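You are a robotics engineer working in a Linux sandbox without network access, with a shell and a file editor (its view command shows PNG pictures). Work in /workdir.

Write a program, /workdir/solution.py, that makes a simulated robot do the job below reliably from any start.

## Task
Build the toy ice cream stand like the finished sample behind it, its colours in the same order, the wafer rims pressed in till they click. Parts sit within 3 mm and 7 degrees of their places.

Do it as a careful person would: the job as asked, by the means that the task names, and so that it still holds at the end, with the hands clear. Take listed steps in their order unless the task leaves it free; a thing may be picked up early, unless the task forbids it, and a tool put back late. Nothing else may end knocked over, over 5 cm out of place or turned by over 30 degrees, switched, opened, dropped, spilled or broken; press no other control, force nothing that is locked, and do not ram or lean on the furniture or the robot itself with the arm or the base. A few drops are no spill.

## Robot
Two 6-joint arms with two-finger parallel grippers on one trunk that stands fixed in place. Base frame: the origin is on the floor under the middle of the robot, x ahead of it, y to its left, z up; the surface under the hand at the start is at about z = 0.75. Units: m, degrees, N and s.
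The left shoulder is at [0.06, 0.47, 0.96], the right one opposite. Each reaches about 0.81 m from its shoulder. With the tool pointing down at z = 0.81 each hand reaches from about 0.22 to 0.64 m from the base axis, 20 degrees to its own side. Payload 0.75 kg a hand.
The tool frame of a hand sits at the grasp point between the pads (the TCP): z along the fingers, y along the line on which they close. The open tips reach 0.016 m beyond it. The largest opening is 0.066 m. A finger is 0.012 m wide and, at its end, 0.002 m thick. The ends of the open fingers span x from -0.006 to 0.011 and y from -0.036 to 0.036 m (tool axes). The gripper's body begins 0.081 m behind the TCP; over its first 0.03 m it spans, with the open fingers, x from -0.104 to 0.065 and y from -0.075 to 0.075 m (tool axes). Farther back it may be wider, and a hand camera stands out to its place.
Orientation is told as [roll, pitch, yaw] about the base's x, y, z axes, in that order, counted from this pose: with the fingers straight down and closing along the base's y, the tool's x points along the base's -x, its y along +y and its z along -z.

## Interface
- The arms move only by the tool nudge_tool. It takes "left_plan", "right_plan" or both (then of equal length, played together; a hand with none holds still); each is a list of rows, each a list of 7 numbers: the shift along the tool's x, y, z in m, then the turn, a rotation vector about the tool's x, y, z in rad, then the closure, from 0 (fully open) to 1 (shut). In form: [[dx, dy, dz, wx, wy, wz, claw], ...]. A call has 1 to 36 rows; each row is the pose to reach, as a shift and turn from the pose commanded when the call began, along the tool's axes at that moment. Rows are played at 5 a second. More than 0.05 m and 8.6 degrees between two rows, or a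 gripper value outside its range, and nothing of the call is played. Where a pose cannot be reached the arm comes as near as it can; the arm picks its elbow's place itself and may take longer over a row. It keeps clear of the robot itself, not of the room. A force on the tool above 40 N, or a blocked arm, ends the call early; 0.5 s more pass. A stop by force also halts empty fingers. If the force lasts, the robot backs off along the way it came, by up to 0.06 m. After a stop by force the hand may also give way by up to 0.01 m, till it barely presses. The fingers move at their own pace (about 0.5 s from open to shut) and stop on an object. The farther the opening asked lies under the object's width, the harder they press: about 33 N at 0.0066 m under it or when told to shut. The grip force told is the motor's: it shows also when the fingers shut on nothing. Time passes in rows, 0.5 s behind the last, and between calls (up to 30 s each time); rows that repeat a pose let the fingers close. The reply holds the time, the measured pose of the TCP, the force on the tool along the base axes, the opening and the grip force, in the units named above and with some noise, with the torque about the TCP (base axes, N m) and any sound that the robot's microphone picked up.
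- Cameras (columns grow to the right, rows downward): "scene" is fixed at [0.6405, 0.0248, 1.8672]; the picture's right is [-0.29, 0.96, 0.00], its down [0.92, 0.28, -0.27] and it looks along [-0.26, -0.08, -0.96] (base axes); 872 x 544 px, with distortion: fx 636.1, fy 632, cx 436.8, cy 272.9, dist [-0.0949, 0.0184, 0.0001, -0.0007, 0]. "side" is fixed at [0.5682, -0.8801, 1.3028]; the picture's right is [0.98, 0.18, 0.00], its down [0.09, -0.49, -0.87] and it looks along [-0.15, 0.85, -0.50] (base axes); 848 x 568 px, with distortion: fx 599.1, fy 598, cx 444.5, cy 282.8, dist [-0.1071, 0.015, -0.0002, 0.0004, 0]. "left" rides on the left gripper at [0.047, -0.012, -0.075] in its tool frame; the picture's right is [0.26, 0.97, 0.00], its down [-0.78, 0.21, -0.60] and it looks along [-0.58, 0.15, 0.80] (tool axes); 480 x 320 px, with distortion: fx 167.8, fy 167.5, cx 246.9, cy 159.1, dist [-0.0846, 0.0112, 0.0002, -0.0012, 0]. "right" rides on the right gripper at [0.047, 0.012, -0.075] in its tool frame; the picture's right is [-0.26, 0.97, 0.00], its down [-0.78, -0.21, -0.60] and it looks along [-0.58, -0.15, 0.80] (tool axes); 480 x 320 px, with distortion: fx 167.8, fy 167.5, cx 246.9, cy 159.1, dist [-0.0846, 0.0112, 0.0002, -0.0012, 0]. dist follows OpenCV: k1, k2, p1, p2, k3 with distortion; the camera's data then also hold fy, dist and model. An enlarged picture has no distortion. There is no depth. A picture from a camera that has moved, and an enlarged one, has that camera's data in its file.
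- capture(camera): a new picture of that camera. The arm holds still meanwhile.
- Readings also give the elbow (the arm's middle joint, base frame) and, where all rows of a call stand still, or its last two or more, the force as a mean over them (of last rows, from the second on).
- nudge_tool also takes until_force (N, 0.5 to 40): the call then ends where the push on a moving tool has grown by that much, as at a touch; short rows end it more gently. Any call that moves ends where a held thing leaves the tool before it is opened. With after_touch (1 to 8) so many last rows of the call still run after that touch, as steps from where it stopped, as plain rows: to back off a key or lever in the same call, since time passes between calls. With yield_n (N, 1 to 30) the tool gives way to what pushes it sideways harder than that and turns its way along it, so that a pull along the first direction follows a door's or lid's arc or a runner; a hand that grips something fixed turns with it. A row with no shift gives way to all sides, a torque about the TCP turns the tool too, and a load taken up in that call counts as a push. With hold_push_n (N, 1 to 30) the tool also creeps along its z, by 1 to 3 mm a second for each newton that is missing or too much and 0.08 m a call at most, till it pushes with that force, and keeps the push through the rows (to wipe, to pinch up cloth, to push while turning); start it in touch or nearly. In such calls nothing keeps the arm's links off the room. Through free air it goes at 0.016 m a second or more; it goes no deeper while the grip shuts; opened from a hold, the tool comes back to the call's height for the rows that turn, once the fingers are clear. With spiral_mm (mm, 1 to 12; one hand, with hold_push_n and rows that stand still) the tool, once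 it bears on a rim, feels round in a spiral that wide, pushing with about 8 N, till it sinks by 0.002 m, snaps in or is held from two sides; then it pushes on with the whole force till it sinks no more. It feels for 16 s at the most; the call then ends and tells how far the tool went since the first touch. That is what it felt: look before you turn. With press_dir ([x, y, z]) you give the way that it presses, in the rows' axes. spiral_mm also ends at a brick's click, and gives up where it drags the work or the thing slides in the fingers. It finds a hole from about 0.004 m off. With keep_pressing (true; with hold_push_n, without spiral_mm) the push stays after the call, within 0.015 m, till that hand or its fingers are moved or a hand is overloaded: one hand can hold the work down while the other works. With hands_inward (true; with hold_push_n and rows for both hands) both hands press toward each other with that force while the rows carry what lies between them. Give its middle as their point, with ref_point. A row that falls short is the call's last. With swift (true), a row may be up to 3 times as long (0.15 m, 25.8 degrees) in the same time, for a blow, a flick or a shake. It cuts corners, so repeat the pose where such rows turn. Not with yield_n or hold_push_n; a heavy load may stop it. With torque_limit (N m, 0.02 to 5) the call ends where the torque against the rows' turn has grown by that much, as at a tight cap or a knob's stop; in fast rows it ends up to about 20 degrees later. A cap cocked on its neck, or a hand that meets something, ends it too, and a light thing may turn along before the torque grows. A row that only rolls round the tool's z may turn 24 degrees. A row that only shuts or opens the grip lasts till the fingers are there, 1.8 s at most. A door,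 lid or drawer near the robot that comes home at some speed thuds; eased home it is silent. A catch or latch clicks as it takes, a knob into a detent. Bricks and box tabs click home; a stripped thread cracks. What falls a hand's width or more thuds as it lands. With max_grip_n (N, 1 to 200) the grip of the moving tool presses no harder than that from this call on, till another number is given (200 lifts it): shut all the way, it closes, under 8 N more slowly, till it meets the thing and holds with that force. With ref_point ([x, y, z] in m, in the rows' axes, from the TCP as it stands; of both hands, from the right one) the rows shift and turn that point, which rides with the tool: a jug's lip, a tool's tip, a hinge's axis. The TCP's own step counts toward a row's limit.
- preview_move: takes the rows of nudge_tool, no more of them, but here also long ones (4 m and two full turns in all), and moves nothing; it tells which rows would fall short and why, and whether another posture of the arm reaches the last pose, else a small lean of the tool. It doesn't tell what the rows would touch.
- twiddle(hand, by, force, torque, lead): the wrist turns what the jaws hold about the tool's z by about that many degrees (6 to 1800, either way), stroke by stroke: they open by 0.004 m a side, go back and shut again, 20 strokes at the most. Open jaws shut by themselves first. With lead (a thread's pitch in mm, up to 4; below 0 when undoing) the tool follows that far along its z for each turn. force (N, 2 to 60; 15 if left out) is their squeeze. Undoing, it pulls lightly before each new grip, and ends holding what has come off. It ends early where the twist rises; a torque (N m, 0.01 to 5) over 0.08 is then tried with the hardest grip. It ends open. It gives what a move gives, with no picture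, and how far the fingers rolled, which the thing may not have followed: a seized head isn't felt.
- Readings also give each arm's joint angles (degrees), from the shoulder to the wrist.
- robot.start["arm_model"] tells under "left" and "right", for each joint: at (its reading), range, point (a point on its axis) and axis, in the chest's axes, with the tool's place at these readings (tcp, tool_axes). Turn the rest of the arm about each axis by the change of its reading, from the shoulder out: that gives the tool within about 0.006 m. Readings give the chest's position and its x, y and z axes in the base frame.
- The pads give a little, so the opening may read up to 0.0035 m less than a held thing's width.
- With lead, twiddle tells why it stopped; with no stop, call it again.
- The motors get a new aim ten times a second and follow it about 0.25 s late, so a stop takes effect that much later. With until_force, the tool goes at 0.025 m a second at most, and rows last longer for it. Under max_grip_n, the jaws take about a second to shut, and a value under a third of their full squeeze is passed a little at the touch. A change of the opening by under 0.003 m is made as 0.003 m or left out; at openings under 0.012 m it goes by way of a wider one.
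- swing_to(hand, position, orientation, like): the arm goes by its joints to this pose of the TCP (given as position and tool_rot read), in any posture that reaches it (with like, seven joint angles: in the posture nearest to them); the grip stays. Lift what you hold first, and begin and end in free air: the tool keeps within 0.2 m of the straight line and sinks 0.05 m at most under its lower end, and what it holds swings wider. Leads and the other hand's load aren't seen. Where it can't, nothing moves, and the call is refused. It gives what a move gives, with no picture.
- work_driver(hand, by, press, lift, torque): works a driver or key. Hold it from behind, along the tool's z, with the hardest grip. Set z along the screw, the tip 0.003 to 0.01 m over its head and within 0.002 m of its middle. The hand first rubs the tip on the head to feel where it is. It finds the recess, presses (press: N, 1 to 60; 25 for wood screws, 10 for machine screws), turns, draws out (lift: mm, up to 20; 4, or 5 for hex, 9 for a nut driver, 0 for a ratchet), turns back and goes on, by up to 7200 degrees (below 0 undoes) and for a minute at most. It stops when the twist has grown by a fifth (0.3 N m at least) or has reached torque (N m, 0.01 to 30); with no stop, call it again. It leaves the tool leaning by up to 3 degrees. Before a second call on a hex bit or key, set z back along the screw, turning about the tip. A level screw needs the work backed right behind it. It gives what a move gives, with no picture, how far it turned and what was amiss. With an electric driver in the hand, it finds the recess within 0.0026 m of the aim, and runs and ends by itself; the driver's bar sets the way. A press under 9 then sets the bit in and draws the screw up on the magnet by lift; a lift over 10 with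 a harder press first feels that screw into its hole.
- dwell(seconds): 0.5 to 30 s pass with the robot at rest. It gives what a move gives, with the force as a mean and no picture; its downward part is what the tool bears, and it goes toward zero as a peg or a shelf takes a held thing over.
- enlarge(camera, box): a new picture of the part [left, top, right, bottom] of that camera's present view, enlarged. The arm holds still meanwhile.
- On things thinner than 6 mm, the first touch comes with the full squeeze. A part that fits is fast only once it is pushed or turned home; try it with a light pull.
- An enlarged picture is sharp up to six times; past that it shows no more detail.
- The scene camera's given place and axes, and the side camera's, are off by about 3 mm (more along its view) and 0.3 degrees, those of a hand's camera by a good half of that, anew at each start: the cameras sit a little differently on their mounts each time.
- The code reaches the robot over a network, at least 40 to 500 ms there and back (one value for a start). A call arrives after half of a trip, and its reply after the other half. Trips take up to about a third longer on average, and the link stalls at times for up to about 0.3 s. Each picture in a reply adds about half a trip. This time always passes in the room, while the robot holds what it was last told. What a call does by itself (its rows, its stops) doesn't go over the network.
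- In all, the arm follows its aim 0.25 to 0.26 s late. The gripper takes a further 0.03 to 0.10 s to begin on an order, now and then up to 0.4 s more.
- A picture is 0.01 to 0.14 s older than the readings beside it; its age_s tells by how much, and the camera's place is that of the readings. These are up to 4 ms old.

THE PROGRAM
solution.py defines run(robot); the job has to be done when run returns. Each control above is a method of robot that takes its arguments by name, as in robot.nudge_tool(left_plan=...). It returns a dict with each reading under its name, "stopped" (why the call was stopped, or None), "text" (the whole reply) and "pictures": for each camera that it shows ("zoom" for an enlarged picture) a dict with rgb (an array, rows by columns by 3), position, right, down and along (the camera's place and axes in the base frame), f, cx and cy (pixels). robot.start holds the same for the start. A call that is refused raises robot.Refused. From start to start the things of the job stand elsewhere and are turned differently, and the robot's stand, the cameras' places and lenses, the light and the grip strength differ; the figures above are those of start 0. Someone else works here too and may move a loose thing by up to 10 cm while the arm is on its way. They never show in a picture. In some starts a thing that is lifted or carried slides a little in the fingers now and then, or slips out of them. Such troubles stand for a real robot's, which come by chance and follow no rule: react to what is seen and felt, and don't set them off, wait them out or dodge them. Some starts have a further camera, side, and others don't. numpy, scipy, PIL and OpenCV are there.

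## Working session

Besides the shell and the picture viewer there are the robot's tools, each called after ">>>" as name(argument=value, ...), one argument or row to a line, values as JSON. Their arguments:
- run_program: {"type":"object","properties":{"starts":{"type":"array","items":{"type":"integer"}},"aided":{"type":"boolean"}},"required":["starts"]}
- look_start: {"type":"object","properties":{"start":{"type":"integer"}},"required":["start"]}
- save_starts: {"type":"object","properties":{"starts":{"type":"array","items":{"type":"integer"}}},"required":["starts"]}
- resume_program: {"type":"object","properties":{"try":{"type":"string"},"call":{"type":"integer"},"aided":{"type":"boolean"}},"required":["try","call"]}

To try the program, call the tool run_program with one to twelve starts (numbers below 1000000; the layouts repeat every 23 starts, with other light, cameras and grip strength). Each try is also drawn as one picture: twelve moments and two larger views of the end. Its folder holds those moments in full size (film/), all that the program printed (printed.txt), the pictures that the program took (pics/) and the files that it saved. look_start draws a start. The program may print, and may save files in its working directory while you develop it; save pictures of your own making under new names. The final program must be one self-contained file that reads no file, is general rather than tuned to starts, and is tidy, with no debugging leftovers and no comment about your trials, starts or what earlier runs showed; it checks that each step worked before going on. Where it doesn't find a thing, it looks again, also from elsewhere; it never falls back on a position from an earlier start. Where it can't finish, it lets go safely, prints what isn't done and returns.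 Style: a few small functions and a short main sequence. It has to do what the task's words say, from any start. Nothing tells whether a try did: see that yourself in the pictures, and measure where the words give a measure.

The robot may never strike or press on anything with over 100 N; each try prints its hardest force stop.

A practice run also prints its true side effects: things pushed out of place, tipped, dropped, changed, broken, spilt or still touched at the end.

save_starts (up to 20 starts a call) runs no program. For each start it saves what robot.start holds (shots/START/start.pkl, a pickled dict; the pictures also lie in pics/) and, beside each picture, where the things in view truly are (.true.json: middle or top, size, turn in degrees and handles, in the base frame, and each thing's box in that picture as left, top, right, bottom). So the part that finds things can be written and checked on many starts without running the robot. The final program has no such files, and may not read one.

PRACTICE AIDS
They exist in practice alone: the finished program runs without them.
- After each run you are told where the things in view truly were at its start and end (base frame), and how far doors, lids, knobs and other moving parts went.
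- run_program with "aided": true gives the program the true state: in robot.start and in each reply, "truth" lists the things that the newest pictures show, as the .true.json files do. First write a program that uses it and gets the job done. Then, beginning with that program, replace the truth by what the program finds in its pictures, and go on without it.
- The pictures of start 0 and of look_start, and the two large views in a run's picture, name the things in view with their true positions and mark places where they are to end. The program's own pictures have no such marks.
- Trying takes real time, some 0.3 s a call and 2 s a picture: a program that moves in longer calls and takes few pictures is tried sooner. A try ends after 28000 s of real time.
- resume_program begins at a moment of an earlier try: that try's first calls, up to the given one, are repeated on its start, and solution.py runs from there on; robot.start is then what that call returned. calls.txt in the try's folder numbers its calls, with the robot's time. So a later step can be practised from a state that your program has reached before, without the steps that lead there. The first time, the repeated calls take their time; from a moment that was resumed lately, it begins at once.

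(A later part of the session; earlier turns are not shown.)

```bash
cd /workdir && cat src/p4_finding.py src/p3_arm.py
```

```text
# ---------------------------------------------------------------- finding things

class Camera:
    """The overhead camera.  errors holds what its given pose is off by."""

    SPREAD = np.r_[.003, .003, .006, [.3 * DEG] * 3]

    def __init__(self, robot):
        self.robot, self.errors, self.table = robot, np.zeros(6), None
        self.mount = View(robot.start['pictures']['scene']).T

    def camera_at(self, _, errors):
        return self.mount @ twist(errors)

    def view(self, picture):
        view = View(picture, self)
        view.T = self.camera_at(None, self.errors)
        return view

    def look(self, things):
        return self.view(self.robot.capture(camera='scene')['pictures']['scene']).lit(things)

    def zoom(self, whole, point, radius):
        """An enlarged view of what lies this near to the point, or of as much of it as shows."""
        size = whole.size
        half = np.clip(radius * whole.scale(point) / size[1], 1 / 12, .45) * size
        middle = np.clip(whole.project(point), half, size - half)
        box = np.round(np.r_[middle - half, middle + half]).astype(int).tolist()
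        return self.view(self.robot.enlarge(camera='scene', box=box)['pictures']['zoom'])


def resting(kind, R, spot, floor=TABLE):
    """The pose of a part that is turned by R, with its middle over the spot, on the floor."""
    shape = SHAPES[kind]
    return pose(R, np.r_[spot[:2] - (R @ shape.middle)[:2], floor - (shape.corners @ R[2]).min()])


# How a thing may lie: its tilt, its turns about its own axis, the step and end of its headings, how likely it is.
FLATS = ('base', 'deck', 'rack', 'board', 'plinth')
LYING = {
    **dict.fromkeys(FLATS, [(0, [0], 3, 180, 1)]),
    'deck': [(0, [0], 3, 180, 1), (40, [0], 5, 360, .8), (80, [0], 5, 360, .8)],
    'pillar': [(0, [0], 10, 60, 1), (90, [0], 10, 360, .95)],
    'cone': [(71.7, [0], 10, 360, 1), (180, [0], 10, 60, .95), (0, [0], 10, 60, .85),
             (50, [0, 30], 20, 360, .95), (90, [0, 30], 20, 360, .9)],
    'rim': [(0, [0], 6, 60, 1), (180, [0], 6, 60, .85), (90, [0], 15, 360, .85)],
    'scoop': [(0, [0], 5, 33, 1), (38, [0, 11, 22], 15, 360, .85), (108, [0, 11, 22], 15, 360, .75),
              (135, [0, 11, 22], 30, 360, .7), (165, [0, 11, 22], 45, 360, .7)],
}


def open_to_view(view, known):
    """The mask of the pixels that show the work table and no known thing."""
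    top = box(140, 800, -700, 720, 750, 751)
    mask = view.paint([top, box(620, 800, -300, 400, 750, 960)], np.eye(4)) & (1 - view.blind)
    for thing in known:
        if thing.kind not in FLATS:
            mask &= 1 - view.paint(thing.shape.solids, thing.T)
    return mask


def unexplained(view, colour, known):
    """How much each pixel shows of this colour, apart from the known things that have it too."""
    key = colour, *(thing.T.tobytes() for thing in known)
    if key in view.memory:
        return view.memory[key]
    mask = open_to_view(view, known)
    for thing in known:
        if set(kindred(thing.colour)) & set(kindred(colour)) or thing.kind == 'plinth':
            mask &= 1 - cv2.dilate(view.paint(thing.shape.solids, thing.T), np.ones((5, 5)))
    return view.memory.setdefault(key, view.share(*kindred(colour)) * mask)


def slide(view, guesses, known, cells=36):
    """Slides each guess (a list of things) to where its colours fit the view best; best guess first."""
    first = guesses[0]
    middle = np.mean([t.middle for t in first], 0)
    radius = max(norm(t.middle - middle) + t.shape.radius for t in first)
    factor = min(1, cells / radius / view.scale(middle))
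    canvas = view.around(view.project(middle), factor, [int(2.6 * cells) | 1] * 2)
    against = view.share(*BACKGROUND) * (1 - view.blind)
    evidence = {c: cv2.resize(unexplained(view, c, known) - against, None, fx=factor, fy=factor, interpolation=cv2.INTER_AREA)
                for c in {t.colour for t in first}}
    found = []
    for things in guesses:
        covered, score = canvas.blind.copy(), 0
        for thing in sorted(things, key=lambda t: -t.middle[2] - .02 * (t.kind == 'cone')):
            mask = canvas.paint(thing.shape.solids, thing.T) & (1 - covered)
            covered |= mask
            score = score + cv2.filter2D(evidence[thing.colour], -1, mask.astype(np.float32), borderType=cv2.BORDER_CONSTANT)
        _, best, _, pixel = cv2.minMaxLoc(score)
        to = view.ground((np.array(pixel) + .5) / factor - .5, middle[2])[0]
        found.append((best, [t.at(shift(*(to - middle)) @ t.T) for t in things]))
    return [things for _, things in sorted(found, key=lambda f: -f[0])]


def spread(sideways, upward, tilt, heading):
    """How far a pose may be off, in mm and degrees."""
    return np.array([sideways, sideways, upward, tilt, tilt, heading]) * MM_AND_DEG


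def fitted(things, views, how_far, others, reaches=(8, 6, 4, 3, 2, 1.5), axes=np.eye(3)):
    """The things laid on their edges in the views, and the share of their border that was found."""
    motion, share = align(things, views, pose(axes, things[0].middle), how_far, others, reaches)
    return [t.at(motion @ t.T) for t in things], share


def tracked(things, views, near, far, others, axes=np.eye(3)):
    """The things fitted near where they were, unless the first view shows them much better farther off.
    Also returned: the share of their border that this view shows in place, and whether they are far off."""
    found, _ = fitted(things, views, near, others, (4, 3, 2, 1.5), axes)
    hits, total = border_found(found, views[0], others)
    if hits < .8 * total:
        jump = rough_align(things, views[0], pose(axes, things[0].middle), far, others)
        again, _ = fitted([t.at(jump @ t.T) for t in things], views, (near + far) / 2, others, (4, 3, 2, 1.5), axes)
        more, of = border_found(again, views[0], others)
        if more > 1.25 * hits + 3:
            return again, more / of, True
    return found, hits / total, False


def overlap(thing, view, known):
    """How well the thing covers the patch of its colour, from 0 to 1."""
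    own, mask = unexplained(view, thing.colour, known), view.paint(thing.shape.solids, thing.T)
    for hole in thing.shape.holes * (thing.kind == 'deck'):
        cv2.fillConvexPoly(mask, np.round(view.project(apply(thing.T, hole))).astype(np.int32), 0)
    near = cv2.dilate(mask, np.ones((int(.016 * view.scale(thing.middle)) | 1,) * 2))
    return (own * mask).sum() / ((own * near).sum() + (view.share(*BACKGROUND) * (1 - view.blind) * mask).sum() + 1)


def holes_seen(thing, view):
    """The share of the edges of its holes that the view shows in place."""
    line = Outline(thing, view)
    offsets, clear = line.measure(view, 2)
    x, y, _ = np.abs(apply(inv(thing.T), line.points)).T
    inner = (x < 95 * MM) & (y < 22 * MM)
    return ((clear > .1) & (np.abs(offsets) < 1.5) & inner).sum() / max(inner.sum(), 15)


def grounded(thing, eye, known):
    """The thing, moved along the line of sight till it lies on the table, on a known flat thing or in a holder."""
    def at_level(z):
        return thing.at(pose(p=(thing.middle - eye) * (z - lowest) / (thing.middle - eye)[2]) @ thing.T)

    lowest = apply(thing.T, thing.shape.corners)[:, 2].min()
    for floor in sorted(known, key=lambda t: -t.middle[2]):
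        for seat in seats(floor, thing.kind):
            if at_level(seat[2, 3]).sits_at(seat, 9 * MM, 3 * MM):
                return at_level(seat[2, 3])
        top = apply(floor.T, floor.shape.corners)[:, 2].max()
        under = np.r_[at_level(top).middle[:2], top - 2 * MM]
        if floor.kind in FLATS and thing.kind in GRIPS and floor.shape.distance(apply(inv(floor.T), under)) < 0:
            return at_level(top)
    return at_level(TABLE)


def propped(thing, views, others):
    """The part at another height and tilt if the views show it much better so: it may lie on or lean against something."""
    sight, own = views[0].eye - thing.middle, apply(thing.T, thing.shape.corners)[:, 2].min()
    views = sorted((v for v in views if v.shows(v.project(thing.middle))), key=lambda v: -v.scale(thing.middle))[:6] or views
    found = edges_found(thing, views, others)
    guesses = [thing.at(shift(*sight * (z - own) / sight[2]) @ thing.T) for z in TABLE + np.arange(0, .11, .015) if found < .85]
    trials = [fitted([guess], views, spread(5, 10, 15, 6), others)[0][0] for guess in guesses]
    return max([thing, *trials], key=lambda trial: found + .1 if trial is thing else edges_found(trial, views, others))


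def identify(view, kinds, colour, spot, known, more_views=()):
    """The thing of one of these kinds that fits best near the spot, and how well it does.
    More views help to tell how a part lies."""
    trials = []
    for kind in kinds:
        for tilt, rolls, step, end, odds in LYING[kind]:
            guesses = [[Thing(kind, resting(kind, rz(heading * DEG) @ rx(tilt * DEG) @ rz(roll * DEG), spot), colour)]
                       for roll in rolls for heading in range(0, end, step)]
            how_far = spread(6, 10, 12, 10) if kind == 'cone' else spread(4, 1.5, .05 if not tilt else 8 if kind == 'scoop' else 2, 10)
            guesses = [guess for guess, in slide(view, guesses, known)[:3 if kind in ('cone', 'scoop') else 1]]
            raised = [grounded(guess, view.eye, known) for guess in guesses]
            for guess in guesses + [high for high, low in zip(raised, guesses) if high.T[2, 3] > low.T[2, 3] + .02]:
                (thing,), share = fitted([guess], [view], how_far, known)
                score = odds * share * overlap(thing, view, known)
                trials.append((max(score, holes_seen(thing, view)) if kind == 'rack' else score, thing, how_far))
    trials.sort(key=lambda trial: -trial[0])
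    (score, best, _), views = trials[0], [view, *more_views]
    if more_views and best.kind == 'cone':
        again = [fitted([thing], views, how_far, known, (5, 4, 3, 2, 1.5)) for _, thing, how_far in trials[:8]]
        best = max(again, key=lambda trial: trial[1])[0][0]
    elif more_views and best.kind == 'scoop':
        again = [fitted([thing], views, how_far, known, (5, 3, 2, 1.5))[0][0] for _, thing, how_far in trials]
        best = max(again, key=lambda thing: edges_found(thing, views, known))
    best = best if best.kind == 'cone' else grounded(best, view.eye, known)
    if more_views and best.kind in GRIPS and score > .3:
        best = propped(best, views, known)
    over = best.at(best.T @ pose(rx(np.pi), 10 * MM * UP))   # the deck's holes are narrower on its underside
    return over if best.kind == 'deck' and holes_seen(over, view) > holes_seen(best, view) + .2 else best, score


def search(view, kinds, colour, known, more_views=()):
    """One more thing of this colour in the view, or None."""
    radius = SHAPES[kinds[0]].radius
    patches = unexplained(view, colour, known).copy()
    for _ in range(4):
        blur = max(1, .45 * radius * view.scale(view.ground(view.centre, TABLE)[0]))
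        _, strength, _, pixel = cv2.minMaxLoc(cv2.GaussianBlur(patches, (0, 0), blur))
        if strength < .06:
            break
        spot = view.ground(np.array(pixel, float), TABLE + .02)[0]
        thing, score = identify(view.camera.zoom(view, spot, radius * 1.25 + .03), kinds, colour, spot, known, more_views)
        if score > .3:
            return thing
        cv2.circle(patches, pixel, int(2 * blur), 0, -1)
    return None


def find_body(view, things, known, swing):
    """Finds things that stand together: where they are given, or anywhere, turned by up to swing degrees."""
    def refined(things):
        things, _ = fitted(things, [view], spread(8, .1, .01, 3), known, (4, 3, 2))
        middle = np.mean([t.middle for t in things], 0)
        return fitted(things, [view.camera.zoom(view, middle, .2)], spread(3, .1, .01, 1), known, (4, 3, 2, 1.5))

    moved = things
    for headings in (np.linspace(-swing, swing, swing // 5 + 1), range(-8, 9, 2)):
        turns = twist(np.outer(headings, spread(0, 0, 0, 1)), moved[0].middle)
        moved = slide(view, [[t.at(motion @ t.T) for t in moved] for motion in turns], known)[0]
    return max(refined(things), refined(moved), key=lambda found: found[1])


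# ---------------------------------------------------------------- arms

UPPER, FORE, HAND, BEND = .3058, .3, .19975, 78.775 * DEG
HAND_TO_TOOL = np.array([[0, 0, 1.], [0, 1, 0], [-1, 0, 0]])
DOWN = np.diag([-1., 1, -1])
SIDES = {'left': 1, 'right': -1}
OPENING = 66 * MM
# The joints, here: waist, shoulder, elbow, forearm roll, wrist pitch, wrist roll.  Moves are planned between LOW and HIGH.
LOW, HIGH = np.array([[-150, -85, 20, -150, 7, -170], [150, 68.5, 165, 150, 120, 170]]) * DEG
STOPS = np.array([[-170, -100, 13, -174, 2, -174], [170, 69.8, 172, 174, 125, 174]]) * DEG
PLAY = np.array([.29, .47, .41, .1, .12, .15]) * DEG   # how far friction leaves each behind its aim
GIVE = np.array([0, .77, .71, 6.3, 3.3, 0]) * DEG      # how far each gives to the arm's weight
STIFFNESS = np.array([83, 245, 245, 52, 88, 50])       # N m / rad
SCATTER = .13 * DEG                                    # of where each comes to rest


def links(q):
    """Elbow, wrist and tool pose, from the shoulder."""
    q = np.moveaxis(q, -1, 0)
    waist = rz(q[0])
    elbow = (waist @ ry(q[1] - BEND))[..., 0] * UPPER
    forearm = waist @ ry(q[1] + q[2] - np.pi / 2)
    wrist = elbow + forearm[..., 0] * FORE
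    hand = forearm @ rx(q[3]) @ ry(q[4]) @ rx(q[5])
    return elbow, wrist, pose(hand @ HAND_TO_TOOL, wrist + hand[..., 0] * HAND)


def forward(q):
    return links(q)[2]


def backward(T):
    """The joint angles for tool poses; where the arm is too short, it is stretched out toward them."""
    x, y, z = np.moveaxis(T[..., :3, 3] - HAND * T[..., :3, 2], -1, 0)
    c = (x * x + y * y + z * z - UPPER ** 2 - FORE ** 2) / (2 * UPPER * FORE)
    bend = np.arccos(np.clip(c, -1, 1))
    rise = np.arctan2(z, np.hypot(x, y)) + np.arctan2(FORE * np.sin(bend), UPPER + FORE * np.cos(bend))
    waist = np.arctan2(y, x)
    M = np.swapaxes(rz(waist) @ ry(bend - rise), -1, -2) @ T[..., :3, :3] @ HAND_TO_TOOL.T
    return np.stack([waist, BEND - rise, np.pi / 2 - BEND + bend, np.arctan2(M[..., 1, 0], -M[..., 2, 0]),
                     np.arccos(np.clip(M[..., 0, 0], -1, 1)), np.arctan2(M[..., 0, 1], M[..., 0, 2])], -1)


def in_range(q):
    return ((q > LOW) & (q < HIGH)).all(-1)


def sag(q, force=ORIGIN, point=ORIGIN):
    """By how much the aim of each joint has to lead it to bear the arm's weight and exert the force at this point of the tool."""
    elbow, wrist, T = links(q[..., None, :] + np.vstack([np.eye(6) * TINY, np.zeros(6)]))
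    height = elbow[..., 2] / UPPER + .73 * (wrist - elbow)[..., 2] / FORE + .09 * T[..., 2, 2]
    work = (T[..., :3, :3] @ point + T[..., :3, 3]) @ force
    strain = GIVE * height[..., None] + work[..., None] / STIFFNESS
    return (np.diagonal(strain, 0, -2, -1) - strain[..., 6, :]) / TINY


def between(A, B, step, turn_step=5 * DEG, least=1):
    """Poses on the straight way from A to B, ending with B."""
    x = untwist(B @ inv(A), A[:3, 3])
    n = int(np.ceil(max(norm(x[:3]) / step, norm(x[3:]) / turn_step, least, 1)))
    return twist(np.outer(np.arange(1, n + 1) / n, x), A[:3, 3]) @ A


def joint_line(a, b):
    """Joint angles on the straight way from a to b, close enough for one row each."""
    fine = np.linspace(a, b, 200)
    T = forward(fine)
    shifts = norm(np.diff(T[:, :3, 3], axis=0)) / .03
    turns = norm(np.diff(T[:, :3, :3], axis=0).reshape(-1, 9)) / np.sqrt(2) / (6.5 * DEG)
    rows = np.r_[0, np.cumsum(np.maximum(np.maximum(shifts, turns), np.abs(b - a).max() / 200 / (8 * DEG)) + 1e-9)]
    marks = np.linspace(0, rows[-1], int(rows[-1]) + 2)[1:]
    return a + np.outer(np.interp(marks, rows, np.linspace(0, 1, 200)), b - a)


class Arm:
    """One arm.  errors holds what its readings are off by: the joints' zeros, its stand, its camera's mount.
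    load is the part in its fingers, with its pose in the tool's frame; taken is that pose when the part last
    shifted, and hold the grip on it."""

    SPREAD = np.r_[[2 * DEG] * 6, [.006, .006, .003], [.4 * DEG] * 3, [.0013, .0013, .0035], [.25 * DEG] * 3]

    def __init__(self, robot, name):
        self.robot, self.name, self.side = robot, name, SIDES[name]
        self.shoulder = np.array([.06, .47 * self.side, .96])
        self.errors, self.claw = np.zeros(18), 0.0
        self.table = self.load = self.taken = self.hold = None
        self.read(robot.start)
        self.aim, self.goal, self.doubt = self.q + sag(self.q), self.q, np.full(6, SCATTER ** 2)
        self.slack, self.strain = np.zeros(6), np.zeros(6)
        self.mount = inv(self.T) @ View(robot.start['pictures'][name]).T

    def read(self, reply):
        self.reply, self.gap = reply, reply[self.name + '_finger_gap']
        self.q = np.radians(reply[self.name + '_joint angles'])[[0, 1, 3, 4, 5, 6]] * self.mirror(-self.side)
        R = Rotation.from_euler('xyz', reply[self.name + '_tool_rot'], degrees=True).as_matrix() @ DOWN
        self.read_pose(pose(R, reply[self.name + '_position']))

    def read_pose(self, T):
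        """The pose is read more finely than the joints are."""
        q = backward(shift(*-self.shoulder) @ T)
        if np.abs(q - self.q).max() < 2 * DEG:
            self.q = q

    @staticmethod
    def mirror(side):
        return np.array([side, 1, 1, side, 1, side])

    def stand(self, errors):
        return shift(*self.shoulder) @ twist(errors[6:12])

    def tool_at(self, q, errors=None):
        errors = self.errors if errors is None else errors
        return self.stand(errors) @ forward(q + errors[:6])

    def camera_at(self, q, errors):
        return self.tool_at(q, errors) @ self.mount @ twist(errors[12:])

    def look(self, things):
        """A picture from the hand's camera."""
        view = View(self.robot.capture(camera=self.name)['pictures'][self.name], self)
        self.read_pose(view.T @ inv(self.mount))
        view.q, view.T = self.q, self.camera_at(self.q, self.errors)
        view.blind = cv2.dilate(view.paint(hand_shape(round(self.gap / MM))[:2], self.T), np.ones((7, 7)))
        return view.lit(things + [self.carried] if self.load else things)

    @staticmethod
    def zoom(whole, point, radius):
        """The part of a hand's picture around the point, as a camera that faces it would show it."""
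        part, along = copy.copy(whole), unit(point - whole.eye)
        right = unit(np.cross(whole.T[:3, 1], along))
        part.T, part.dist, part.memory = pose(np.c_[right, np.cross(along, right), along], whole.eye), np.zeros(5), {}
        part.focal, half = whole.focal * 1.5, int(min(radius * whole.scale(point) * 1.5, 250))
        part.size, part.centre = np.full(2, 2 * half + 1), np.full(2, half)
        rays = np.dstack([*(np.mgrid[-half:half + 1, -half:half + 1][::-1] / part.focal[:, None, None]), np.ones(part.size)])
        pixels = whole.project(apply(part.T, rays)).astype(np.float32)
        part.rgb, part.blind = cv2.remap(whole.rgb, pixels, None, cv2.INTER_LINEAR), (~whole.shows(pixels)).astype(np.uint8)
        return part

    @property
    def T(self):
        return self.tool_at(self.q)

    @property
    def carried(self):
        return self.load.at(self.T @ self.load.T)

    @property
    def holding(self):
        return self.load is not None and self.gap > 5 * MM

    def joints(self, T):
        return backward(inv(self.stand(self.errors)) @ T) - self.errors[:6]

    def send(self, rows, aim, **limits):
        """Plays rows that end at this aim of the joints.  Returns why they were stopped, if they were."""
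        try:
            self.read(self.robot.nudge_tool(**{self.name + '_plan': [[*row, self.claw] for row in rows]}, **limits))
        except self.robot.Refused as refusal:
            raise Failed(f'a move was refused: {refusal}') from refusal
        self.aim = aim
        if self.reply['stopped']:
            self.aim, self.goal, self.doubt = self.q, self.q, np.full(6, DEG ** 2)
        return self.reply['stopped']

    def play(self, aims):
        aims = np.clip(aims, *STOPS)
        if stopped := self.send([untwist(T).tolist() for T in inv(forward(self.aim)) @ forward(aims)], aims[-1]):
            raise Failed(f'the {self.name} arm was stopped: {stopped}')

    def follow(self, path):
        """Goes through these joint angles in free air, leading each joint by what weight and friction take.
        Where it arrives tells by how much the aims are off."""
        for first in range(0, len(path), 36):
            part, before = path[first:first + 36], self.q
            self.slack *= len(path) > 1
            self.play(part + sag(part) + self.friction(self.q, part))
            self.goal, self.strain = part[-1], np.zeros(6)
            self.doubt += np.square(.01 * (self.q - before)) + np.square(.2 * SCATTER)
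            rest = self.q + sag(self.q)
            slid = (np.abs(self.slack) == 1) & (np.abs(self.q - before) > SCATTER)
            gain = slid * self.doubt / (self.doubt + SCATTER ** 2)
            aim = self.aim + gain * (rest + PLAY * self.slack - self.aim)
            self.aim, self.doubt = np.clip(aim, rest - PLAY - 2 * SCATTER, rest + PLAY + 2 * SCATTER), self.doubt * (1 - gain)

    def friction(self, start, path):
        leads = []
        for step in np.diff([start, *path], axis=0):
            self.slack = np.clip(self.slack + step / SCATTER, -1, 1)
            leads.append(PLAY * self.slack)
        return leads

    def move(self, T, step=.02):
        self.follow(self.joints(between(self.T, T, step)))

    def slide(self, T, force=ORIGIN, point=ORIGIN, step=1.5 * MM):
        """Moves in touch with something: on from the last goal, whether or not the tool has reached that,
        and more and more with this force at this point of the tool."""
        strain = sag(self.joints(T), force, point) - sag(self.joints(T))
        path = self.joints(between(self.tool_at(self.goal), T, step, 1.5 * DEG, np.abs(strain - self.strain).max() / (.4 * DEG))[-36:])
        self.play(path + sag(path) + self.friction(self.goal, path) + np.linspace(self.strain, strain, len(path) + 1)[1:])
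        self.goal, self.strain = path[-1], strain

    def settle(self, T, within, tries=3):
        """Corrects the pose till the tool is this near to T, or for so many tries if it is not far off."""
        misses = 0
        for attempt in itertools.count():
            distance, angle = apart(T, self.T)
            misses = misses + 1 if distance > within + 3 * MM else 0
            if misses > 2:
                raise Failed(f'the {self.name} hand is held up')
            if not misses and (attempt >= tries or (distance < within and angle < 1 * DEG)):
                return
            self.move(T)

    def line_up(self, T, point):
        """Brings this point of the tool over where it would be at T, ready for a move straight down."""
        self.move(T, .006)
        for _ in range(4):
            off = apply(self.T, point) - apply(T, point)
            if norm(off[:2]) > 1 * MM or off[2] < -2.5 * MM or apart(T, self.T)[1] > .7 * DEG:
                self.move(above(T, max(off[2], 0)))
        self.slack *= 0

    def grip(self, gap, force=200):
        self.claw = float(np.clip(1 - gap / OPENING, 0, 1))
        self.send([[0] * 6] * 2, self.aim, max_grip_n=force)
```

```bash
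cd /workdir && cat src/p2_pictures.py; cat dev/hooks.py dev/x11.py
```

```text
# ---------------------------------------------------------------- pictures

# log(red/green), log(blue/green) and log brightness against the table's; spread of the brightness below and above
PALETTE = {
    'table': (0, 0, 0, .6, .15), 'shade': (-.03, .1, -1.2, .7, .5), 'mat': (-.24, .03, -.1, .5, .3),
    'white': (-.05, .1, .25, .12, .3), 'teal': (-.8, .17, -.5, .6, .4), 'red': (.95, -.03, -.85, .6, .4),
    'brown': (.42, -.15, -1.1, 1., .25), 'tan': (.15, -.27, -.18, .3, .25), 'wood': (.2, -.19, -.55, .6, .17),
    'pink': (.46, .3, -.15, .6, .3), 'green': (-.45, -.24, -.25, .45, .3), 'purple': (.24, .73, -.45, .6, .4),
    'toy': (-.66, -.52, -.8, .6, .3), 'yellow': (.08, -1.1, -.5, .6, .4),
    'pale red': (.45, .07, -.5, .3, .2), 'pale brown': (.24, 0, -.9, .5, .25),
}
BACKGROUND = ('table', 'shade', 'mat')


def kindred(colour):
    return {'tan': ('tan', 'wood'), 'wood': ('tan', 'wood'), 'red': ('red', 'pale red'), 'brown': ('brown', 'pale brown'),
            'any': FLAVOURS}.get(colour, (colour,))


def colour_shares(rgb, table):
    """For each pixel, how likely it is to be of each colour of the palette."""
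    rel = np.log(rgb + 3) - np.log(table + 3).astype(np.float32)
    u, v, bright = rel[..., 0] - rel[..., 1], rel[..., 2] - rel[..., 1], rel.mean(-1)
    grain = .035 + 1.2 / (rgb.mean(-1) + 8)
    odds = {}
    for name, (cu, cv, level, below, above) in PALETTE.items():
        size = float(np.hypot(cu, cv))
        a, b = (cu / size, cv / size) if size else (1, 0)
        along, across = grain + .2 * size, grain + .07 * size
        far = (((u - cu) * a + (v - cv) * b) / along) ** 2 + (((v - cv) * a - (u - cu) * b) / across) ** 2
        far += ((bright - level) / np.where(bright < level, np.float32(below), np.float32(above))) ** 2
        odds[name] = (1 + far / 8) ** -5.5 / (along * across * (below + above))
    total = sum(odds.values())
    return {name: share / total for name, share in odds.items()}


class View:
    """A picture.  T is its camera's pose, q the joint angles of a hand camera's arm, blind what the fingers hide."""

    def __init__(self, picture, camera=None):
        self.rgb = picture['rgb'].astype(np.float32)
        self.size = np.array(self.rgb.shape[1::-1])
        U, _, Vt = np.linalg.svd(np.c_[picture['right'], picture['down'], picture['along']])
        self.T = pose(U @ Vt, picture['position'])
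        self.focal = np.array([picture['f'], picture.get('fy', picture['f'])])
        self.centre = np.array([picture['cx'], picture['cy']])
        self.dist = np.array(picture.get('dist', np.zeros(5)), float)
        self.camera, self.q = camera, None
        self.table, self.blind, self.memory = camera and camera.table, np.zeros(self.rgb.shape[:2], np.uint8), {}

    @property
    def eye(self):
        return self.T[:3, 3]

    def project(self, points):
        Q = (points - self.eye) @ self.T[:3, :3]
        depth = np.maximum(Q[..., 2], 1e-3)
        x, y = np.clip(Q[..., 0] / depth, -3, 3), np.clip(Q[..., 1] / depth, -3, 3)
        r = x * x + y * y
        k1, k2, p1, p2, _ = self.dist
        k = 1 + k1 * r + k2 * r * r
        bent = np.stack([x * k + 2 * p1 * x * y + p2 * (r + 2 * x * x), y * k + p1 * (r + 2 * y * y) + 2 * p2 * x * y], -1)
        return bent * self.focal + self.centre

    def ground(self, pixels, z):
        """The points at height z that these pixels show."""
        flat = (np.reshape(pixels, (-1, 1, 2)) - self.centre) / self.focal
        flat = cv2.undistortPoints(flat, np.eye(3), self.dist)[:, 0]
        rays = np.c_[flat, np.ones(len(flat))] @ self.T[:3, :3].T
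        return self.eye + rays * ((z - self.eye[2]) / rays[:, 2])[:, None]

    def shows(self, pixels, margin=3):
        inside = ((pixels > margin) & (pixels < self.size - 1 - margin)).all(-1)
        return inside & (self.lookup(self.blind, pixels) == 0)

    def lookup(self, image, pixels):
        index = np.clip(np.round(pixels), 0, self.size - 1).astype(int)
        return image[index[..., 1], index[..., 0]]

    def scale(self, point):
        """Pixels to the metre at this point."""
        return self.focal[0] / norm(point - self.eye)

    def share(self, *colours):
        """How likely each pixel is to be of one of these colours."""
        if 'shares' not in self.memory:
            self.memory['shares'] = colour_shares(cv2.GaussianBlur(self.rgb, (0, 0), .7), self.table)
        if colours not in self.memory:
            self.memory[colours] = sum(self.memory['shares'][colour] for colour in colours)
        return self.memory[colours]

    def around(self, pixel, factor, size):
        """A smaller view, scaled by factor, with this pixel in its middle."""
        part = copy.copy(self)
        part.size = np.array(size)
        offset = part.size // 2 - pixel * factor
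        part.focal, part.centre = self.focal * factor, self.centre * factor + offset
        part.blind = np.zeros(part.size[::-1], np.uint8)
        return part

    def lit(self, things):
        """Takes the colour of the bare table top as the measure of all colours, if enough of it shows."""
        grid = np.stack(np.meshgrid(np.arange(.26, .7, .012), np.arange(-.42, .42, .012), [TABLE]), -1).reshape(-1, 3)
        pixels = self.project(grid)
        colours = self.lookup(self.rgb, pixels[self.shows(pixels) & ~hidden(grid, self.eye, things, .01)])
        if self.table is not None:
            colours = colours[np.ptp(np.log((colours + 3) / self.table), axis=1) < .25]
        if len(colours) < 150:
            colours = self.rgb[self.blind == 0] if self.table is None else np.array([self.table])
        self.table = self.camera.table = np.median(colours[colours[:, 1] >= np.percentile(colours[:, 1], 35)], 0)
        return self

    def paint(self, solids, T, mask=None):
        """The mask of what these solids cover."""
        mask = np.zeros_like(self.blind) if mask is None else mask
        for solid in solids:
            points = apply(T, np.linspace(solid.edges[:, 0], solid.edges[:, 1], 4).reshape(-1, 3))
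            points = points[(points - self.eye) @ self.T[:3, 2] > .005]
            if len(points):
                cv2.fillConvexPoly(mask, cv2.convexHull(np.round(self.project(points) * 4).astype(np.int32)), 1, shift=2)
        return mask


def hidden(points, eye, things, grow=0.0):
    """Which of the points lie behind one of the things."""
    out = np.zeros(len(points), bool)
    for thing in things:
        back = inv(thing.T)
        P = apply(back, points)
        rays = apply(back, eye) - P
        length, rays = norm(rays), unit(rays)
        for solid in thing.shape.solids:
            nearest = P + rays * np.clip(((solid.middle - P) * rays).sum(1), 0, length)[:, None]
            i = np.flatnonzero(norm(nearest - solid.middle) < solid.radius + grow)
            if len(i):
                slope = rays[i] @ solid.normals.T
                t = (solid.offsets + grow - P[i] @ solid.normals.T) / np.where(np.abs(slope) < 1e-9, 1e-9, slope)
                out[i] |= np.where(slope < 0, t, 0).max(1) < np.minimum(np.where(slope >= 0, t, 9).min(1), length[i])
    return out


class Outline:
    """The edge points of a thing that a view should show: each with its pixel, its outward normal
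    in the picture, and whether it borders on the background (else it is a crease)."""

    def __init__(self, thing, view, others=()):
        shape, R = thing.shape, thing.T[:3, :3]
        sight = unit(apply(inv(thing.T), view.eye) - shape.points)
        facing = (sight[:, None] * shape.faces).sum(2)
        turning = facing.prod(1) < 0
        end_on = np.abs((sight * shape.along).sum(1)) > .985
        i = np.flatnonzero((turning | (shape.sharp & (facing.min(1) > .2)) | (thing.kind == 'base')) & ~end_on)
        i = i[view.shows(view.project(apply(thing.T, shape.points[i])))]
        points = apply(thing.T, shape.points[i])
        seen = ~hidden(points, view.eye, [thing], -.2 * MM) & ~hidden(points, view.eye, others, .7 * MM)
        i, self.points = i[seen], points[seen]
        self.pixels = view.project(self.points)
        along = view.project(self.points + shape.along[i] @ R.T * 1e-4) - self.pixels
        self.length = np.clip(norm(along) / 1e-4 / view.scale(self.points), 0, 1)
        outward = view.project(self.points + shape.faces[i].sum(1) @ R.T * 1e-4) - self.pixels
        normals = unit(along)[:, ::-1] * [1, -1]
        self.normals = normals * np.where((outward * normals).sum(1) < 0, -1, 1)[:, None]
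        beyond = self.points + unit(self.points - view.eye) * .15
        before_itself = hidden(beyond + unit(shape.faces[i].sum(1) @ R.T) * 2 * MM, view.eye, [thing])
        self.border = turning[i] & ~before_itself
        self.colours = kindred(thing.colour) + kindred('brown') * (thing.colour == 'red')
        if thing.kind == 'base':
            self.border[:] = True

    def measure(self, view, reach):
        """How far along each normal the edge truly lies, and how clearly it shows (0 to 1)."""
        steps = np.arange(-reach - 2.5, reach + 2.6, .5)
        sideways = self.normals[:, ::-1] * [1, -1]
        lines = (self.pixels[:, None] + steps[:, None] * self.normals[:, None]).astype(np.float32)

        def read(image, side=0):
            return cv2.remap(image, lines + side * sideways[:, None].astype(np.float32), None, cv2.INTER_LINEAR,
                             borderMode=cv2.BORDER_REPLICATE)

        profile = sum(read(view.rgb, side) for side in (-1, 0, 1)) / 3
        slope = norm(profile[:, 5:-2] - profile[:, 2:-5])
        own = read(view.share(*self.colours))
        inner, outer = np.maximum(own[:, :-7], own[:, 1:-6]), np.minimum(own[:, 7:], own[:, 6:-1])
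        fitting = np.where(self.border[:, None], inner * (1 - .85 * outer), .5 * np.maximum(inner, outer) * (reach < 4))
        places = (steps[3:-4] + steps[4:-3]) / 2
        left, mid, right = slope[:, :-2], slope[:, 1:-1], slope[:, 2:]
        clear = (mid >= np.maximum(left, right)) * (fitting[:, 1:-1] * mid ** 2 / (mid ** 2 + 12 ** 2))
        best = (clear * np.exp(-.5 * (places[1:-1] / (reach + 1)) ** 2) * mid ** .3).argmax(1)
        left, mid, right, clear = (a[np.arange(len(a)), best] for a in (left, mid, right, clear))
        return places[1:-1][best] + .25 * (left - right) / np.minimum(left - 2 * mid + right, -1e-6) * (clear > 0), clear


def edge_rows(thing, view, others, reach, motions):
    """One row for each edge point: how far the motions (each of size TINY) shift it in the picture, how far
    it is off, its weight, and whether it is on the border and shows clearly."""
    line = Outline(thing, view, [t for t in others if t is not thing])
    if not len(line.points):
        return np.zeros((0, len(motions) + 4))
    slopes = ((view.project(apply(motions, line.points)) - line.pixels) * line.normals).sum(2).T / TINY
    offsets, clear = line.measure(view, reach)
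    density = np.clip(view.scale(line.points) * line.length * MM, .05, 1)
    return np.c_[slopes, offsets, clear * density, line.border, clear > .15]


def best_step(rows, reach, spread, so_far):
    """The step that fits most of the rows, and which of them it fits."""
    J, offsets, weights = rows[:, :-4], rows[:, -4], rows[:, -3]
    x, prior = np.zeros(len(spread)), np.diag(1 / np.square(spread))
    for width in (reach, reach * .6, reach * .4, reach * .4):
        w = weights / (1 + ((offsets - J @ x) / width) ** 2) ** 2 / (.5 + .15 * reach) ** 2
        x = np.linalg.solve(J.T @ (J * w[:, None]) + prior, J.T @ (w * offsets) - prior @ so_far)
    return x, (np.abs(offsets - J @ x) < 1.2) & (rows[:, -1] > 0)


def align(things, views, frame, spread, others=(), reaches=(6, 4, 3, 2, 1.5), start=np.eye(4)):
    """The motion that lays the things' edges on those in the views; spread says how far it is expected to go,
    along and about the frame's axes.  Also returned: the share of their border that was found in place."""
    motion, jolts = start, frame @ twist(np.eye(6) * TINY) @ inv(frame)
    for reach in reaches:
        moved = [t.at(motion @ t.T) for t in things]
        rows = np.vstack([edge_rows(thing, view, moved + list(others), reach, jolts) for view in views for thing in moved])
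        x, found = best_step(rows, reach, spread, untwist(inv(frame) @ motion @ frame))
        motion = frame @ twist(x) @ inv(frame) @ motion
    return motion, (found * rows[:, -2]).sum() / max(rows[:, -2].sum(), 15)


def border_found(things, view, others):
    """How many points of the things' border the view shows in place, and how many it should."""
    rows = np.vstack([edge_rows(thing, view, things + list(others), 1.5, np.eye(4)[None]) for thing in things])
    return ((np.abs(rows[:, -4]) < 1.2) * rows[:, -2] * rows[:, -1]).sum(), max(rows[:, -2].sum(), 15)


def edges_found(thing, views, others):
    """The share of a thing's border and creases that the views show in place."""
    rows = np.vstack([edge_rows(thing, view, others, 1.5, np.eye(4)[None]) for view in views])
    weights = .5 + .5 * rows[:, -2]
    return ((np.abs(rows[:, -4]) < 1.2) * rows[:, -1] * weights).sum() / max(weights.sum(), 15)


def rough_align(things, view, frame, spread, others=(), rounds=4, tries=600):
    """A first guess for align where the things may be far off: the motion, among many drawn from
    the spread, that puts their colours inside their outlines and other colours outside."""
    best, width = np.zeros(6), np.array(spread, float)
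    for _ in range(rounds):
        moved = [t.at(frame @ twist(best) @ inv(frame) @ t.T) for t in things]
        draws = best + np.vstack([np.zeros(6), CHANCE.normal(size=(tries, 6)) * width])
        motions = frame @ twist(draws) @ inv(frame @ twist(best))
        score = -.3 * np.square(draws / spread).sum(1)
        for thing in moved:
            line = Outline(thing, view, [t for t in moved if t is not thing] + list(others))
            i = np.flatnonzero(line.border)
            i = i[::len(i) // 50 + 1]
            if len(i):
                blur = np.clip(norm(width[:3]) * view.scale(thing.middle) * .15 + norm(width[3:]) * 12, 1, 5)
                own = cv2.GaussianBlur(view.share(*line.colours), (0, 0), blur)
                pixels, step = view.project(apply(motions, line.points[i])), line.normals[i] * (1 + blur)
                gain = view.lookup(own, pixels - step) - view.lookup(own, pixels + step)
                score += (gain * view.shows(pixels)).sum(1)
        elite = draws[np.argsort(-score)[:12]]
        best, width = elite[0], np.maximum(elite.std(0) * .6, width * .4)
    return frame @ twist(best) @ inv(frame)


# ======== development hooks
import pickle,time,traceback,sys,io,glob
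np.set_printoptions(precision=1,suppress=True,linewidth=200)
KINDS={'stand base':'base','cone deck':'deck','stand pillar':'pillar','wafer cone':'cone','wafer rim':'rim','ice cream scoop':'scoop'}
class Spy:
    def __init__(s,r): s.what=''; s.hand=None; s.r=r; s.start=r.start; s.Refused=r.Refused; s.n=0; s.truth=[]; s.verbose=False; s.clock=0
    def __getattr__(s,name):
        if name in('k','dz'): raise AttributeError(name)
        def f(**k):
            s.n+=1; s.last=out=getattr(s.r,name)(**k); s.truth=out.get('truth') or s.truth; s.clock=out.get('clock',s.clock)
            if name in('nudge_tool','dwell'):
                t=[l for l in out['text'].split('\n') if l.strip() and 'allow a turn' not in l and not l.startswith(('left_','right_','clock','chest'))]
                extra={a:b for a,b in k.items() if not a.endswith('_plan')}
                txt=' | '.join(t)
                if out['stopped'] or (txt and not txt.startswith('stops so far')) or s.verbose: print(f'      #{s.n}',extra,out['stopped'],txt[:400])
            return out
        return f
def _draw(view,things,name):
    im=(255*(np.clip(view.rgb[...,::-1],0,255)/255)**.8).astype(np.uint8); k=2 if view.size[0]<600 else 1
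    im=cv2.resize(im,None,fx=k,fy=k,interpolation=cv2.INTER_CUBIC)
    for t in things:
        l=Outline(t,view,[o for o in things if o is not t])
        for p,r in zip((l.pixels+.5)*k-.5,l.border): cv2.circle(im,tuple(int(x) for x in np.round(p*16)),12,(0,255,255) if r else (255,255,0),-1,cv2.LINE_AA,4)
    cv2.putText(im,name,(5,22),0,.8,(0,0,255),2)
    cv2.imwrite(f'd{SPY.n:04d}_{name}.jpg',im)
class _P(pickle.Pickler):
    def persistent_id(s,o):
        if o is SPY: return ('spy',)
        if isinstance(o,type) and globals().get(o.__name__) is o: return ('cls',o.__name__)
        if isinstance(o,Shape): return ('shape',[k for k in SHAPES if SHAPES[k] is o][0])
class _U(pickle.Unpickler):
    def persistent_load(s,p): return SPY if p[0]=='spy' else globals()[p[1]] if p[0]=='cls' else SHAPES[p[1]]
View.__getstate__=lambda s:{**s.__dict__,'memory':{},'rgb':s.rgb.astype(np.uint8)}
def _vs(s,d): s.__dict__.update(d); s.rgb=s.rgb.astype(np.float32)
View.__setstate__=_vs
def save_state(tag,*a):
    with open(f'{tag}{SPY.n:04d}.pkl','wb') as f: _P(f).dump((SPY.world,*a))
def load_state(path):
    out=_U(open(path,'rb')).load(); SPY.world=out[0]; SPY.n=int(path[-8:-4]); return out
@(lambda g:setattr(World,'__init__',(lambda f:lambda s,r:(f(s,r),setattr(SPY,'world',s))[0])(World.__init__)))
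def _(): pass
def _d(A,B,p=None):
    x=untwist(B@inv(A),A[:3,3] if p is None else p); return f'{x[:3]*1000}{x[3:]/DEG}'
def _wrap(name,owner=None):
    def deco(g):
        f=getattr(owner,name) if owner else globals()[name]
        h=lambda *a,**k: g(f,*a,**k)
        if owner: setattr(owner,name,h)
        else: globals()[name]=h
    return deco
ALLK={**KINDS,'wooden cone stand':'rack','peg board':'board'}
def _frame(world):
    A,B=[],[]
    for t in world.loose+[world.base]:
        c=[x['centre'] for x in SPY.truth if ALLK.get(x['name'])==t.kind and norm(t.middle-x['centre'])<.012]
        if c and t.kind!='cone': A.append(t.middle); B.append(c[0])
    if len(A)>=6 or not hasattr(SPY,'k'):
        A,B=np.array(A),np.array(B); SPY.k=np.polyfit(B[:,:2]@[1,1j],A[:,:2]@[1,1j],1); SPY.dz=np.median(A[:,2]-B[:,2])
def _true(thing):
    c=[x for x in SPY.truth if ALLK.get(x['name'])==thing.kind]
    if not c or not hasattr(SPY,'k'): return None
    x=min(c,key=lambda x:norm(thing.middle-x['centre'])); z=np.polyval(SPY.k,x['centre'][0]+1j*x['centre'][1])
    return np.array([z.real,z.imag,x['centre'][2]+SPY.dz]),x.get('tilt',0),x['yaw']+np.angle(SPY.k[0])/DEG
def _err(thing,true=None):
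    true=true or _true(thing)
    if not true: return ''
    e=(thing.middle-true[0])*1000; n=LIKE_SIDES.get(thing.kind,2); yaw=(np.arctan2(thing.T[1,0],thing.T[0,0])/DEG-true[2]+180/n)%(360/n)-180/n
    dt=tilt_of(thing.T)/DEG-true[1]
    return f'ERR{e} {dt:.1f} '+('%.1f'%yaw if true[1]<15 and thing.kind!='scoop' else '-')+(' !!' if norm(e)>2.5 or abs(dt)>3.5 else '')
@_wrap('tracked')
def _(f,things,views,near,far,others,axes=np.eye(3)):
    out=f(things,views,near,far,others,axes); SPY.tracked=out
    with open(f'case{SPY.n:04d}_{things[0].kind}.pkl','wb') as g: _P(g).dump((things,views,near,far,others,axes,_true(out[0][0]),getattr(SPY,'what','')))
    _draw(views[0],out[0]+(list(others) if SPY.what=='refit' else []),SPY.what+'_'+things[0].kind)
    return out
@_wrap('refit')
def _(f,world,body,views,how_far,*a):
    T=body[0].T; SPY.what='refit'; ok=f(world,body,views,how_far,*a)
    print(f'   #{SPY.n} refit',body[0].kind,_d(T,body[0].T),'share %.2f'%SPY.tracked[1],'FAR'*SPY.tracked[2],'' if ok else 'BAD',_err(body[0]))
    return ok
@_wrap('in_hand')
def _(f,world,arm):
    T=arm.load.T; SPY.what='hand'
    try: return f(world,arm)
    finally:
        if arm.holding: print(f'   #{SPY.n} in_hand gap %.1f/%.1f'%(arm.gap*1000,arm.hold.width*1000),_d(T,arm.load.T,np.array([0,0,.008])),'share %.2f'%SPY.tracked[1],'FAR'*SPY.tracked[2],_err(arm.carried))
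@_wrap('begin',World)
def _(f,world):
    SPY.hand=[]; f(world); _frame(world)
    print('begin errors:',*[t.kind+_err(t) for t in world.loose+[world.base] if '!!' in _err(t)])
    v=world.view; W,H=v.size; tiles=[]
    if TILES:
        px=v.project(np.array([(x,y,z) for x in np.arange(.18,.8,.02) for y in np.arange(-.5,.62,.02) for z in (.75,.8)]+[(.72,y,.94) for y in (-.15,0,.15)]))
        px=px[v.shows(px)]; w=int(.43*v.scale(np.array([.45,0,.75]))); h=int(w*H/W); lo,hi=px.min(0),px.max(0)
        for x in np.linspace(max(0,lo[0]-4),min(W,hi[0]+4)-w,int(np.ceil((hi[0]-lo[0])/(w-12)))).astype(int):
            for y in np.linspace(max(0,lo[1]-4),min(H,hi[1]+4)-h,int(np.ceil((hi[1]-lo[1])/(h-12)))).astype(int):
                if ((px>(x,y))&(px<(x+w,y+h))).all(1).sum()>4: tiles.append(SPY.enlarge(camera='scene',box=[int(x),int(y),int(x+w),int(y+h)])['pictures']['zoom'])
        r=SPY.capture(camera='scene')
        pickle.dump(dict(start=SPY.start,tiles=tiles,hand=SPY.hand,scene=r['pictures']['scene'],truth=r.get('truth')),open('data.pkl','wb'))
    SPY.hand=None
TILES=False
@_wrap('look',Arm)
def _(f,arm,things):
    v=f(arm,things)
    if getattr(SPY,'hand',None) is not None: SPY.hand.append((arm.name,arm.q,arm.gap,SPY.last['pictures'][arm.name]))
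    return v
@_wrap('pick')
def _(f,world,thing,arm,grip,T):
    G=grip.G; lean=np.arctan2(-G[:2,2]@(rz(np.pi/2)@G[:3,1])[:2],-G[2,2])/DEG
    save_state('pick',thing,arm,grip,T)
    print(f'#{SPY.n} t={SPY.clock:.0f} cpu={time.process_time():.0f} PICK',thing.kind,thing.colour,thing.middle*1000,'tilt %.0f'%(tilt_of(thing.T)/DEG),arm.name,'usual' if grip.usual else 'IMPROV',np.array(grip.figures),'w %.1f tool %.0f'%(grip.width*1000,np.arccos(-T[2,2])/DEG),'q',arm.joints(T)/DEG)
    return f(world,thing,arm,grip,T)
@_wrap('put')
def _(f,world,arm,place):
    save_state('put',arm,place)
    print(f'#{SPY.n} PUT',place.support and place.support.kind,place.T[:3,3]*1000)
    return f(world,arm,place)
def _low(f,arm,*a):
    SPY.T=a[0]; print(f'   #{SPY.n} lower q',arm.q/DEG,'tool %.0f'%(np.arccos(-arm.T[2,2])/DEG))
    SPY.log=True
    try: return f(arm,*a)
    finally: SPY.log=None
@_wrap('lay_down')
def _(f,world,arm,place):
    f(world,arm,place); print(f'#{SPY.n} laid',arm.q/DEG,'tool %.0f'%(np.arccos(-arm.T[2,2])/DEG),arm.gap,arm.reply['stopped'])
for _n in('lower','step_in'): _wrap(_n)(_low)
@_wrap('press_home')
def _(f,world,slot):
    save_state('press',slot); print(f'#{SPY.n} PRESS',slot); SPY.log='press'; SPY.T=world.place('rim',slot).T
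    try: return f(world,slot)
    finally: SPY.log=None
@_wrap('sits_at',Thing)
def _(f,thing,T,*a):
    r=f(thing,T,*a)
    if apart(T,thing.T)[0]<.04: print('   sits_at',r,_d(T,thing.T,thing.middle))
    return r
@_wrap('play',Arm)
def _(f,arm,aims):
    try: return f(arm,aims)
    finally:
        if SPY.log=='press': print(f'      #{SPY.n} tip',(apply(arm.T,np.array([PAD_X,0,TIP]))-SPY.T[:3,3])*1000,'tool %.0f'%(np.arccos(-arm.T[2,2])/DEG),'F',np.array(arm.reply[arm.name+'_contact_force']))
        elif SPY.log: print(f'      #{SPY.n} at',_d(SPY.T,arm.carried.T),'F',np.array(arm.reply[arm.name+'_contact_force']))
@_wrap('survey',World)
def _(f,world,*a,**k):
    if not any(t.load for t in world.arms): save_state('survey')
    before=world.things(); f(world,*a,**k); _draw(world.view,world.things(),'survey')
    print(f'   #{SPY.n} survey new:',[(t.kind,(t.middle*1000).round().tolist(),round(tilt_of(t.T)/DEG)) for t in world.things() if t not in before],'missing',world.missing())
    b=[t for t in SPY.truth if t['name']=='stand base']
    if b:
        _frame(world); B=pose(rz(b[0]['yaw']*DEG),[*b[0]['centre'][:2],TABLE]); out=[]
        for t in SPY.truth:
            p=apply(inv(B),np.array(t['centre']))*1000
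            if t['name'] in KINDS and abs(p[0])<130 and abs(p[1])<40 and t is not b[0]: out.append('%s(%.0f,%.0f,%.0f;%d,%d)'%(KINDS[t['name']][:2],*p,(t['yaw']-b[0]['yaw']+30)%60-30,t.get('tilt',0)))
        print('      TRUE base',b[0]['centre'],b[0]['yaw'],*out)
@_wrap('colour_shows',World)
def _(f,world,thing,view):
    r=f(world,thing,view)
    if r<.7: print('      shows',thing.kind,'%.2f'%r)
    return r
@_wrap('seen_from_above',World)
def _(f,world,guess,view,others):
    r=f(world,guess,view,others); print('      above',guess.kind,bool(r),'%.2f'%fitted([guess],[view],spread(3,1,2,3),others,(12,8,5,3,2,1.5))[1]); return r
@_wrap('find_stand',World)
def _(f,world):
    T=world.base.T; f(world); print('   FIND_STAND',_d(T,world.base.T),_err(world.base))
@_wrap('swung')
def _(f,arm,view,others):
    r=f(arm,view,others); print('      swung edges %.2f vs %.2f'%(edges_found(r,[view],others),edges_found(SPY.tracked[0][0],[view],others)),_err(r)); return r
@_wrap('read_label')
def _(f,world):
    save_state('label'); a=dict(world.flavours); f(world); print('FLAVOURS',world.flavours,'A reversed' if a!=world.flavours else '')
@_wrap('grip',Arm)
def _(f,arm,gap,*a):
    f(arm,gap,*a)
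    if gap==0: print(f'   #{SPY.n} shut {a} %.1f'%(arm.gap*1000))
@_wrap('settle',Arm)
def _(f,arm,T,within,tries=3):
    seen=[]; mv=arm.move
    arm.move=lambda *a,**k:(seen.append(_d(T,arm.T)),mv(*a,**k))[1]
    try: return f(arm,T,within,tries)
    except Failed:
        print('      HELD',*seen,_d(T,arm.T),'q',arm.q/DEG,'want',arm.joints(T)/DEG,'F',np.array(arm.reply[arm.name+'_contact_force'])); seen=[]; raise
    finally:
        del arm.move
        if len(seen)>1: print('      settle',*seen,_d(T,arm.T))
@_wrap('shove')
def _(f,world,arm,ends):
    print(f'#{SPY.n} SHOVE',arm.name,*apply(ends,np.array([[PAD_X,0,TIP]]))*1000,'q',arm.joints(ends[0])/DEG); SPY.log='press'; SPY.T=np.eye(4)
    try: return f(world,arm,ends)
    finally: SPY.log=None
@_wrap('propped')
def _(f,thing,views,others):
    t=time.process_time(); r=f(thing,views,others); e=edges_found(thing,views[:7],others)
    if r is not thing or e<.7: print('      propped',thing.kind,len(views),'edges %.2f'%e,_err(thing),*(['-> %.2f'%edges_found(r,views[:7],others),_err(r)] if r is not thing else []),'cpu %.1f'%(time.process_time()-t))
    return r
DROP={}
@_wrap('travel',World)
def _(f,world,arm,goal):
    if arm.load and DROP.get(arm.load.kind,0)>0 and norm(arm.tool_at(goal)[:2,3]-world.base.middle[:2])<.15 and DROP['rng'].random()<DROP['p']:
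        DROP[arm.load.kind]-=1; path=np.vstack(clear_way(arm,goal,world.room())); k=int(np.ceil(len(path)*DROP['rng'].uniform(.45,1)))
        arm.follow(path[:max(k-2,1)]); arm.claw=0.
        if k>2: arm.follow(path[k-2:k])
        print(f'#{SPY.n} DROP',arm.load.kind,arm.carried.middle*1000); arm.grip(OPENING); arm.grip(0)
        raise Failed('test drop of the '+arm.load.kind)
    return f(world,arm,goal)
_run=run
def run(robot):
    global SPY
    SPY=Spy(robot); SPY.log=None; t0=time.process_time(); real,buf=sys.stdout,io.StringIO(); sys.stdout=buf
    try: globals().get('experiment',_run)(SPY)
    except Exception: print(traceback.format_exc()[-900:])
    finally: sys.stdout=real; open('log.txt','w').write(buf.getvalue())
    print(*[l[:150] for l in buf.getvalue().split('\n') if l.startswith(('Trying','Not done','The stand','Cut short','A ','  File','Trace')) or 'Error' in l][-8:],sep='\n')
    print('END calls',SPY.n,'clock',SPY.clock,'cpu %.0f'%(time.process_time()-t0))
def experiment(robot):
    DROP.update(pillar=1,deck=1,cone=1,rim=1,scoop=1,p=.7,rng=np.random.default_rng(int(abs(robot.start['left_position'][2])*1e4+abs(robot.start['pictures']['scene']['position'][0])*1e5)))
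    _run(robot)
```

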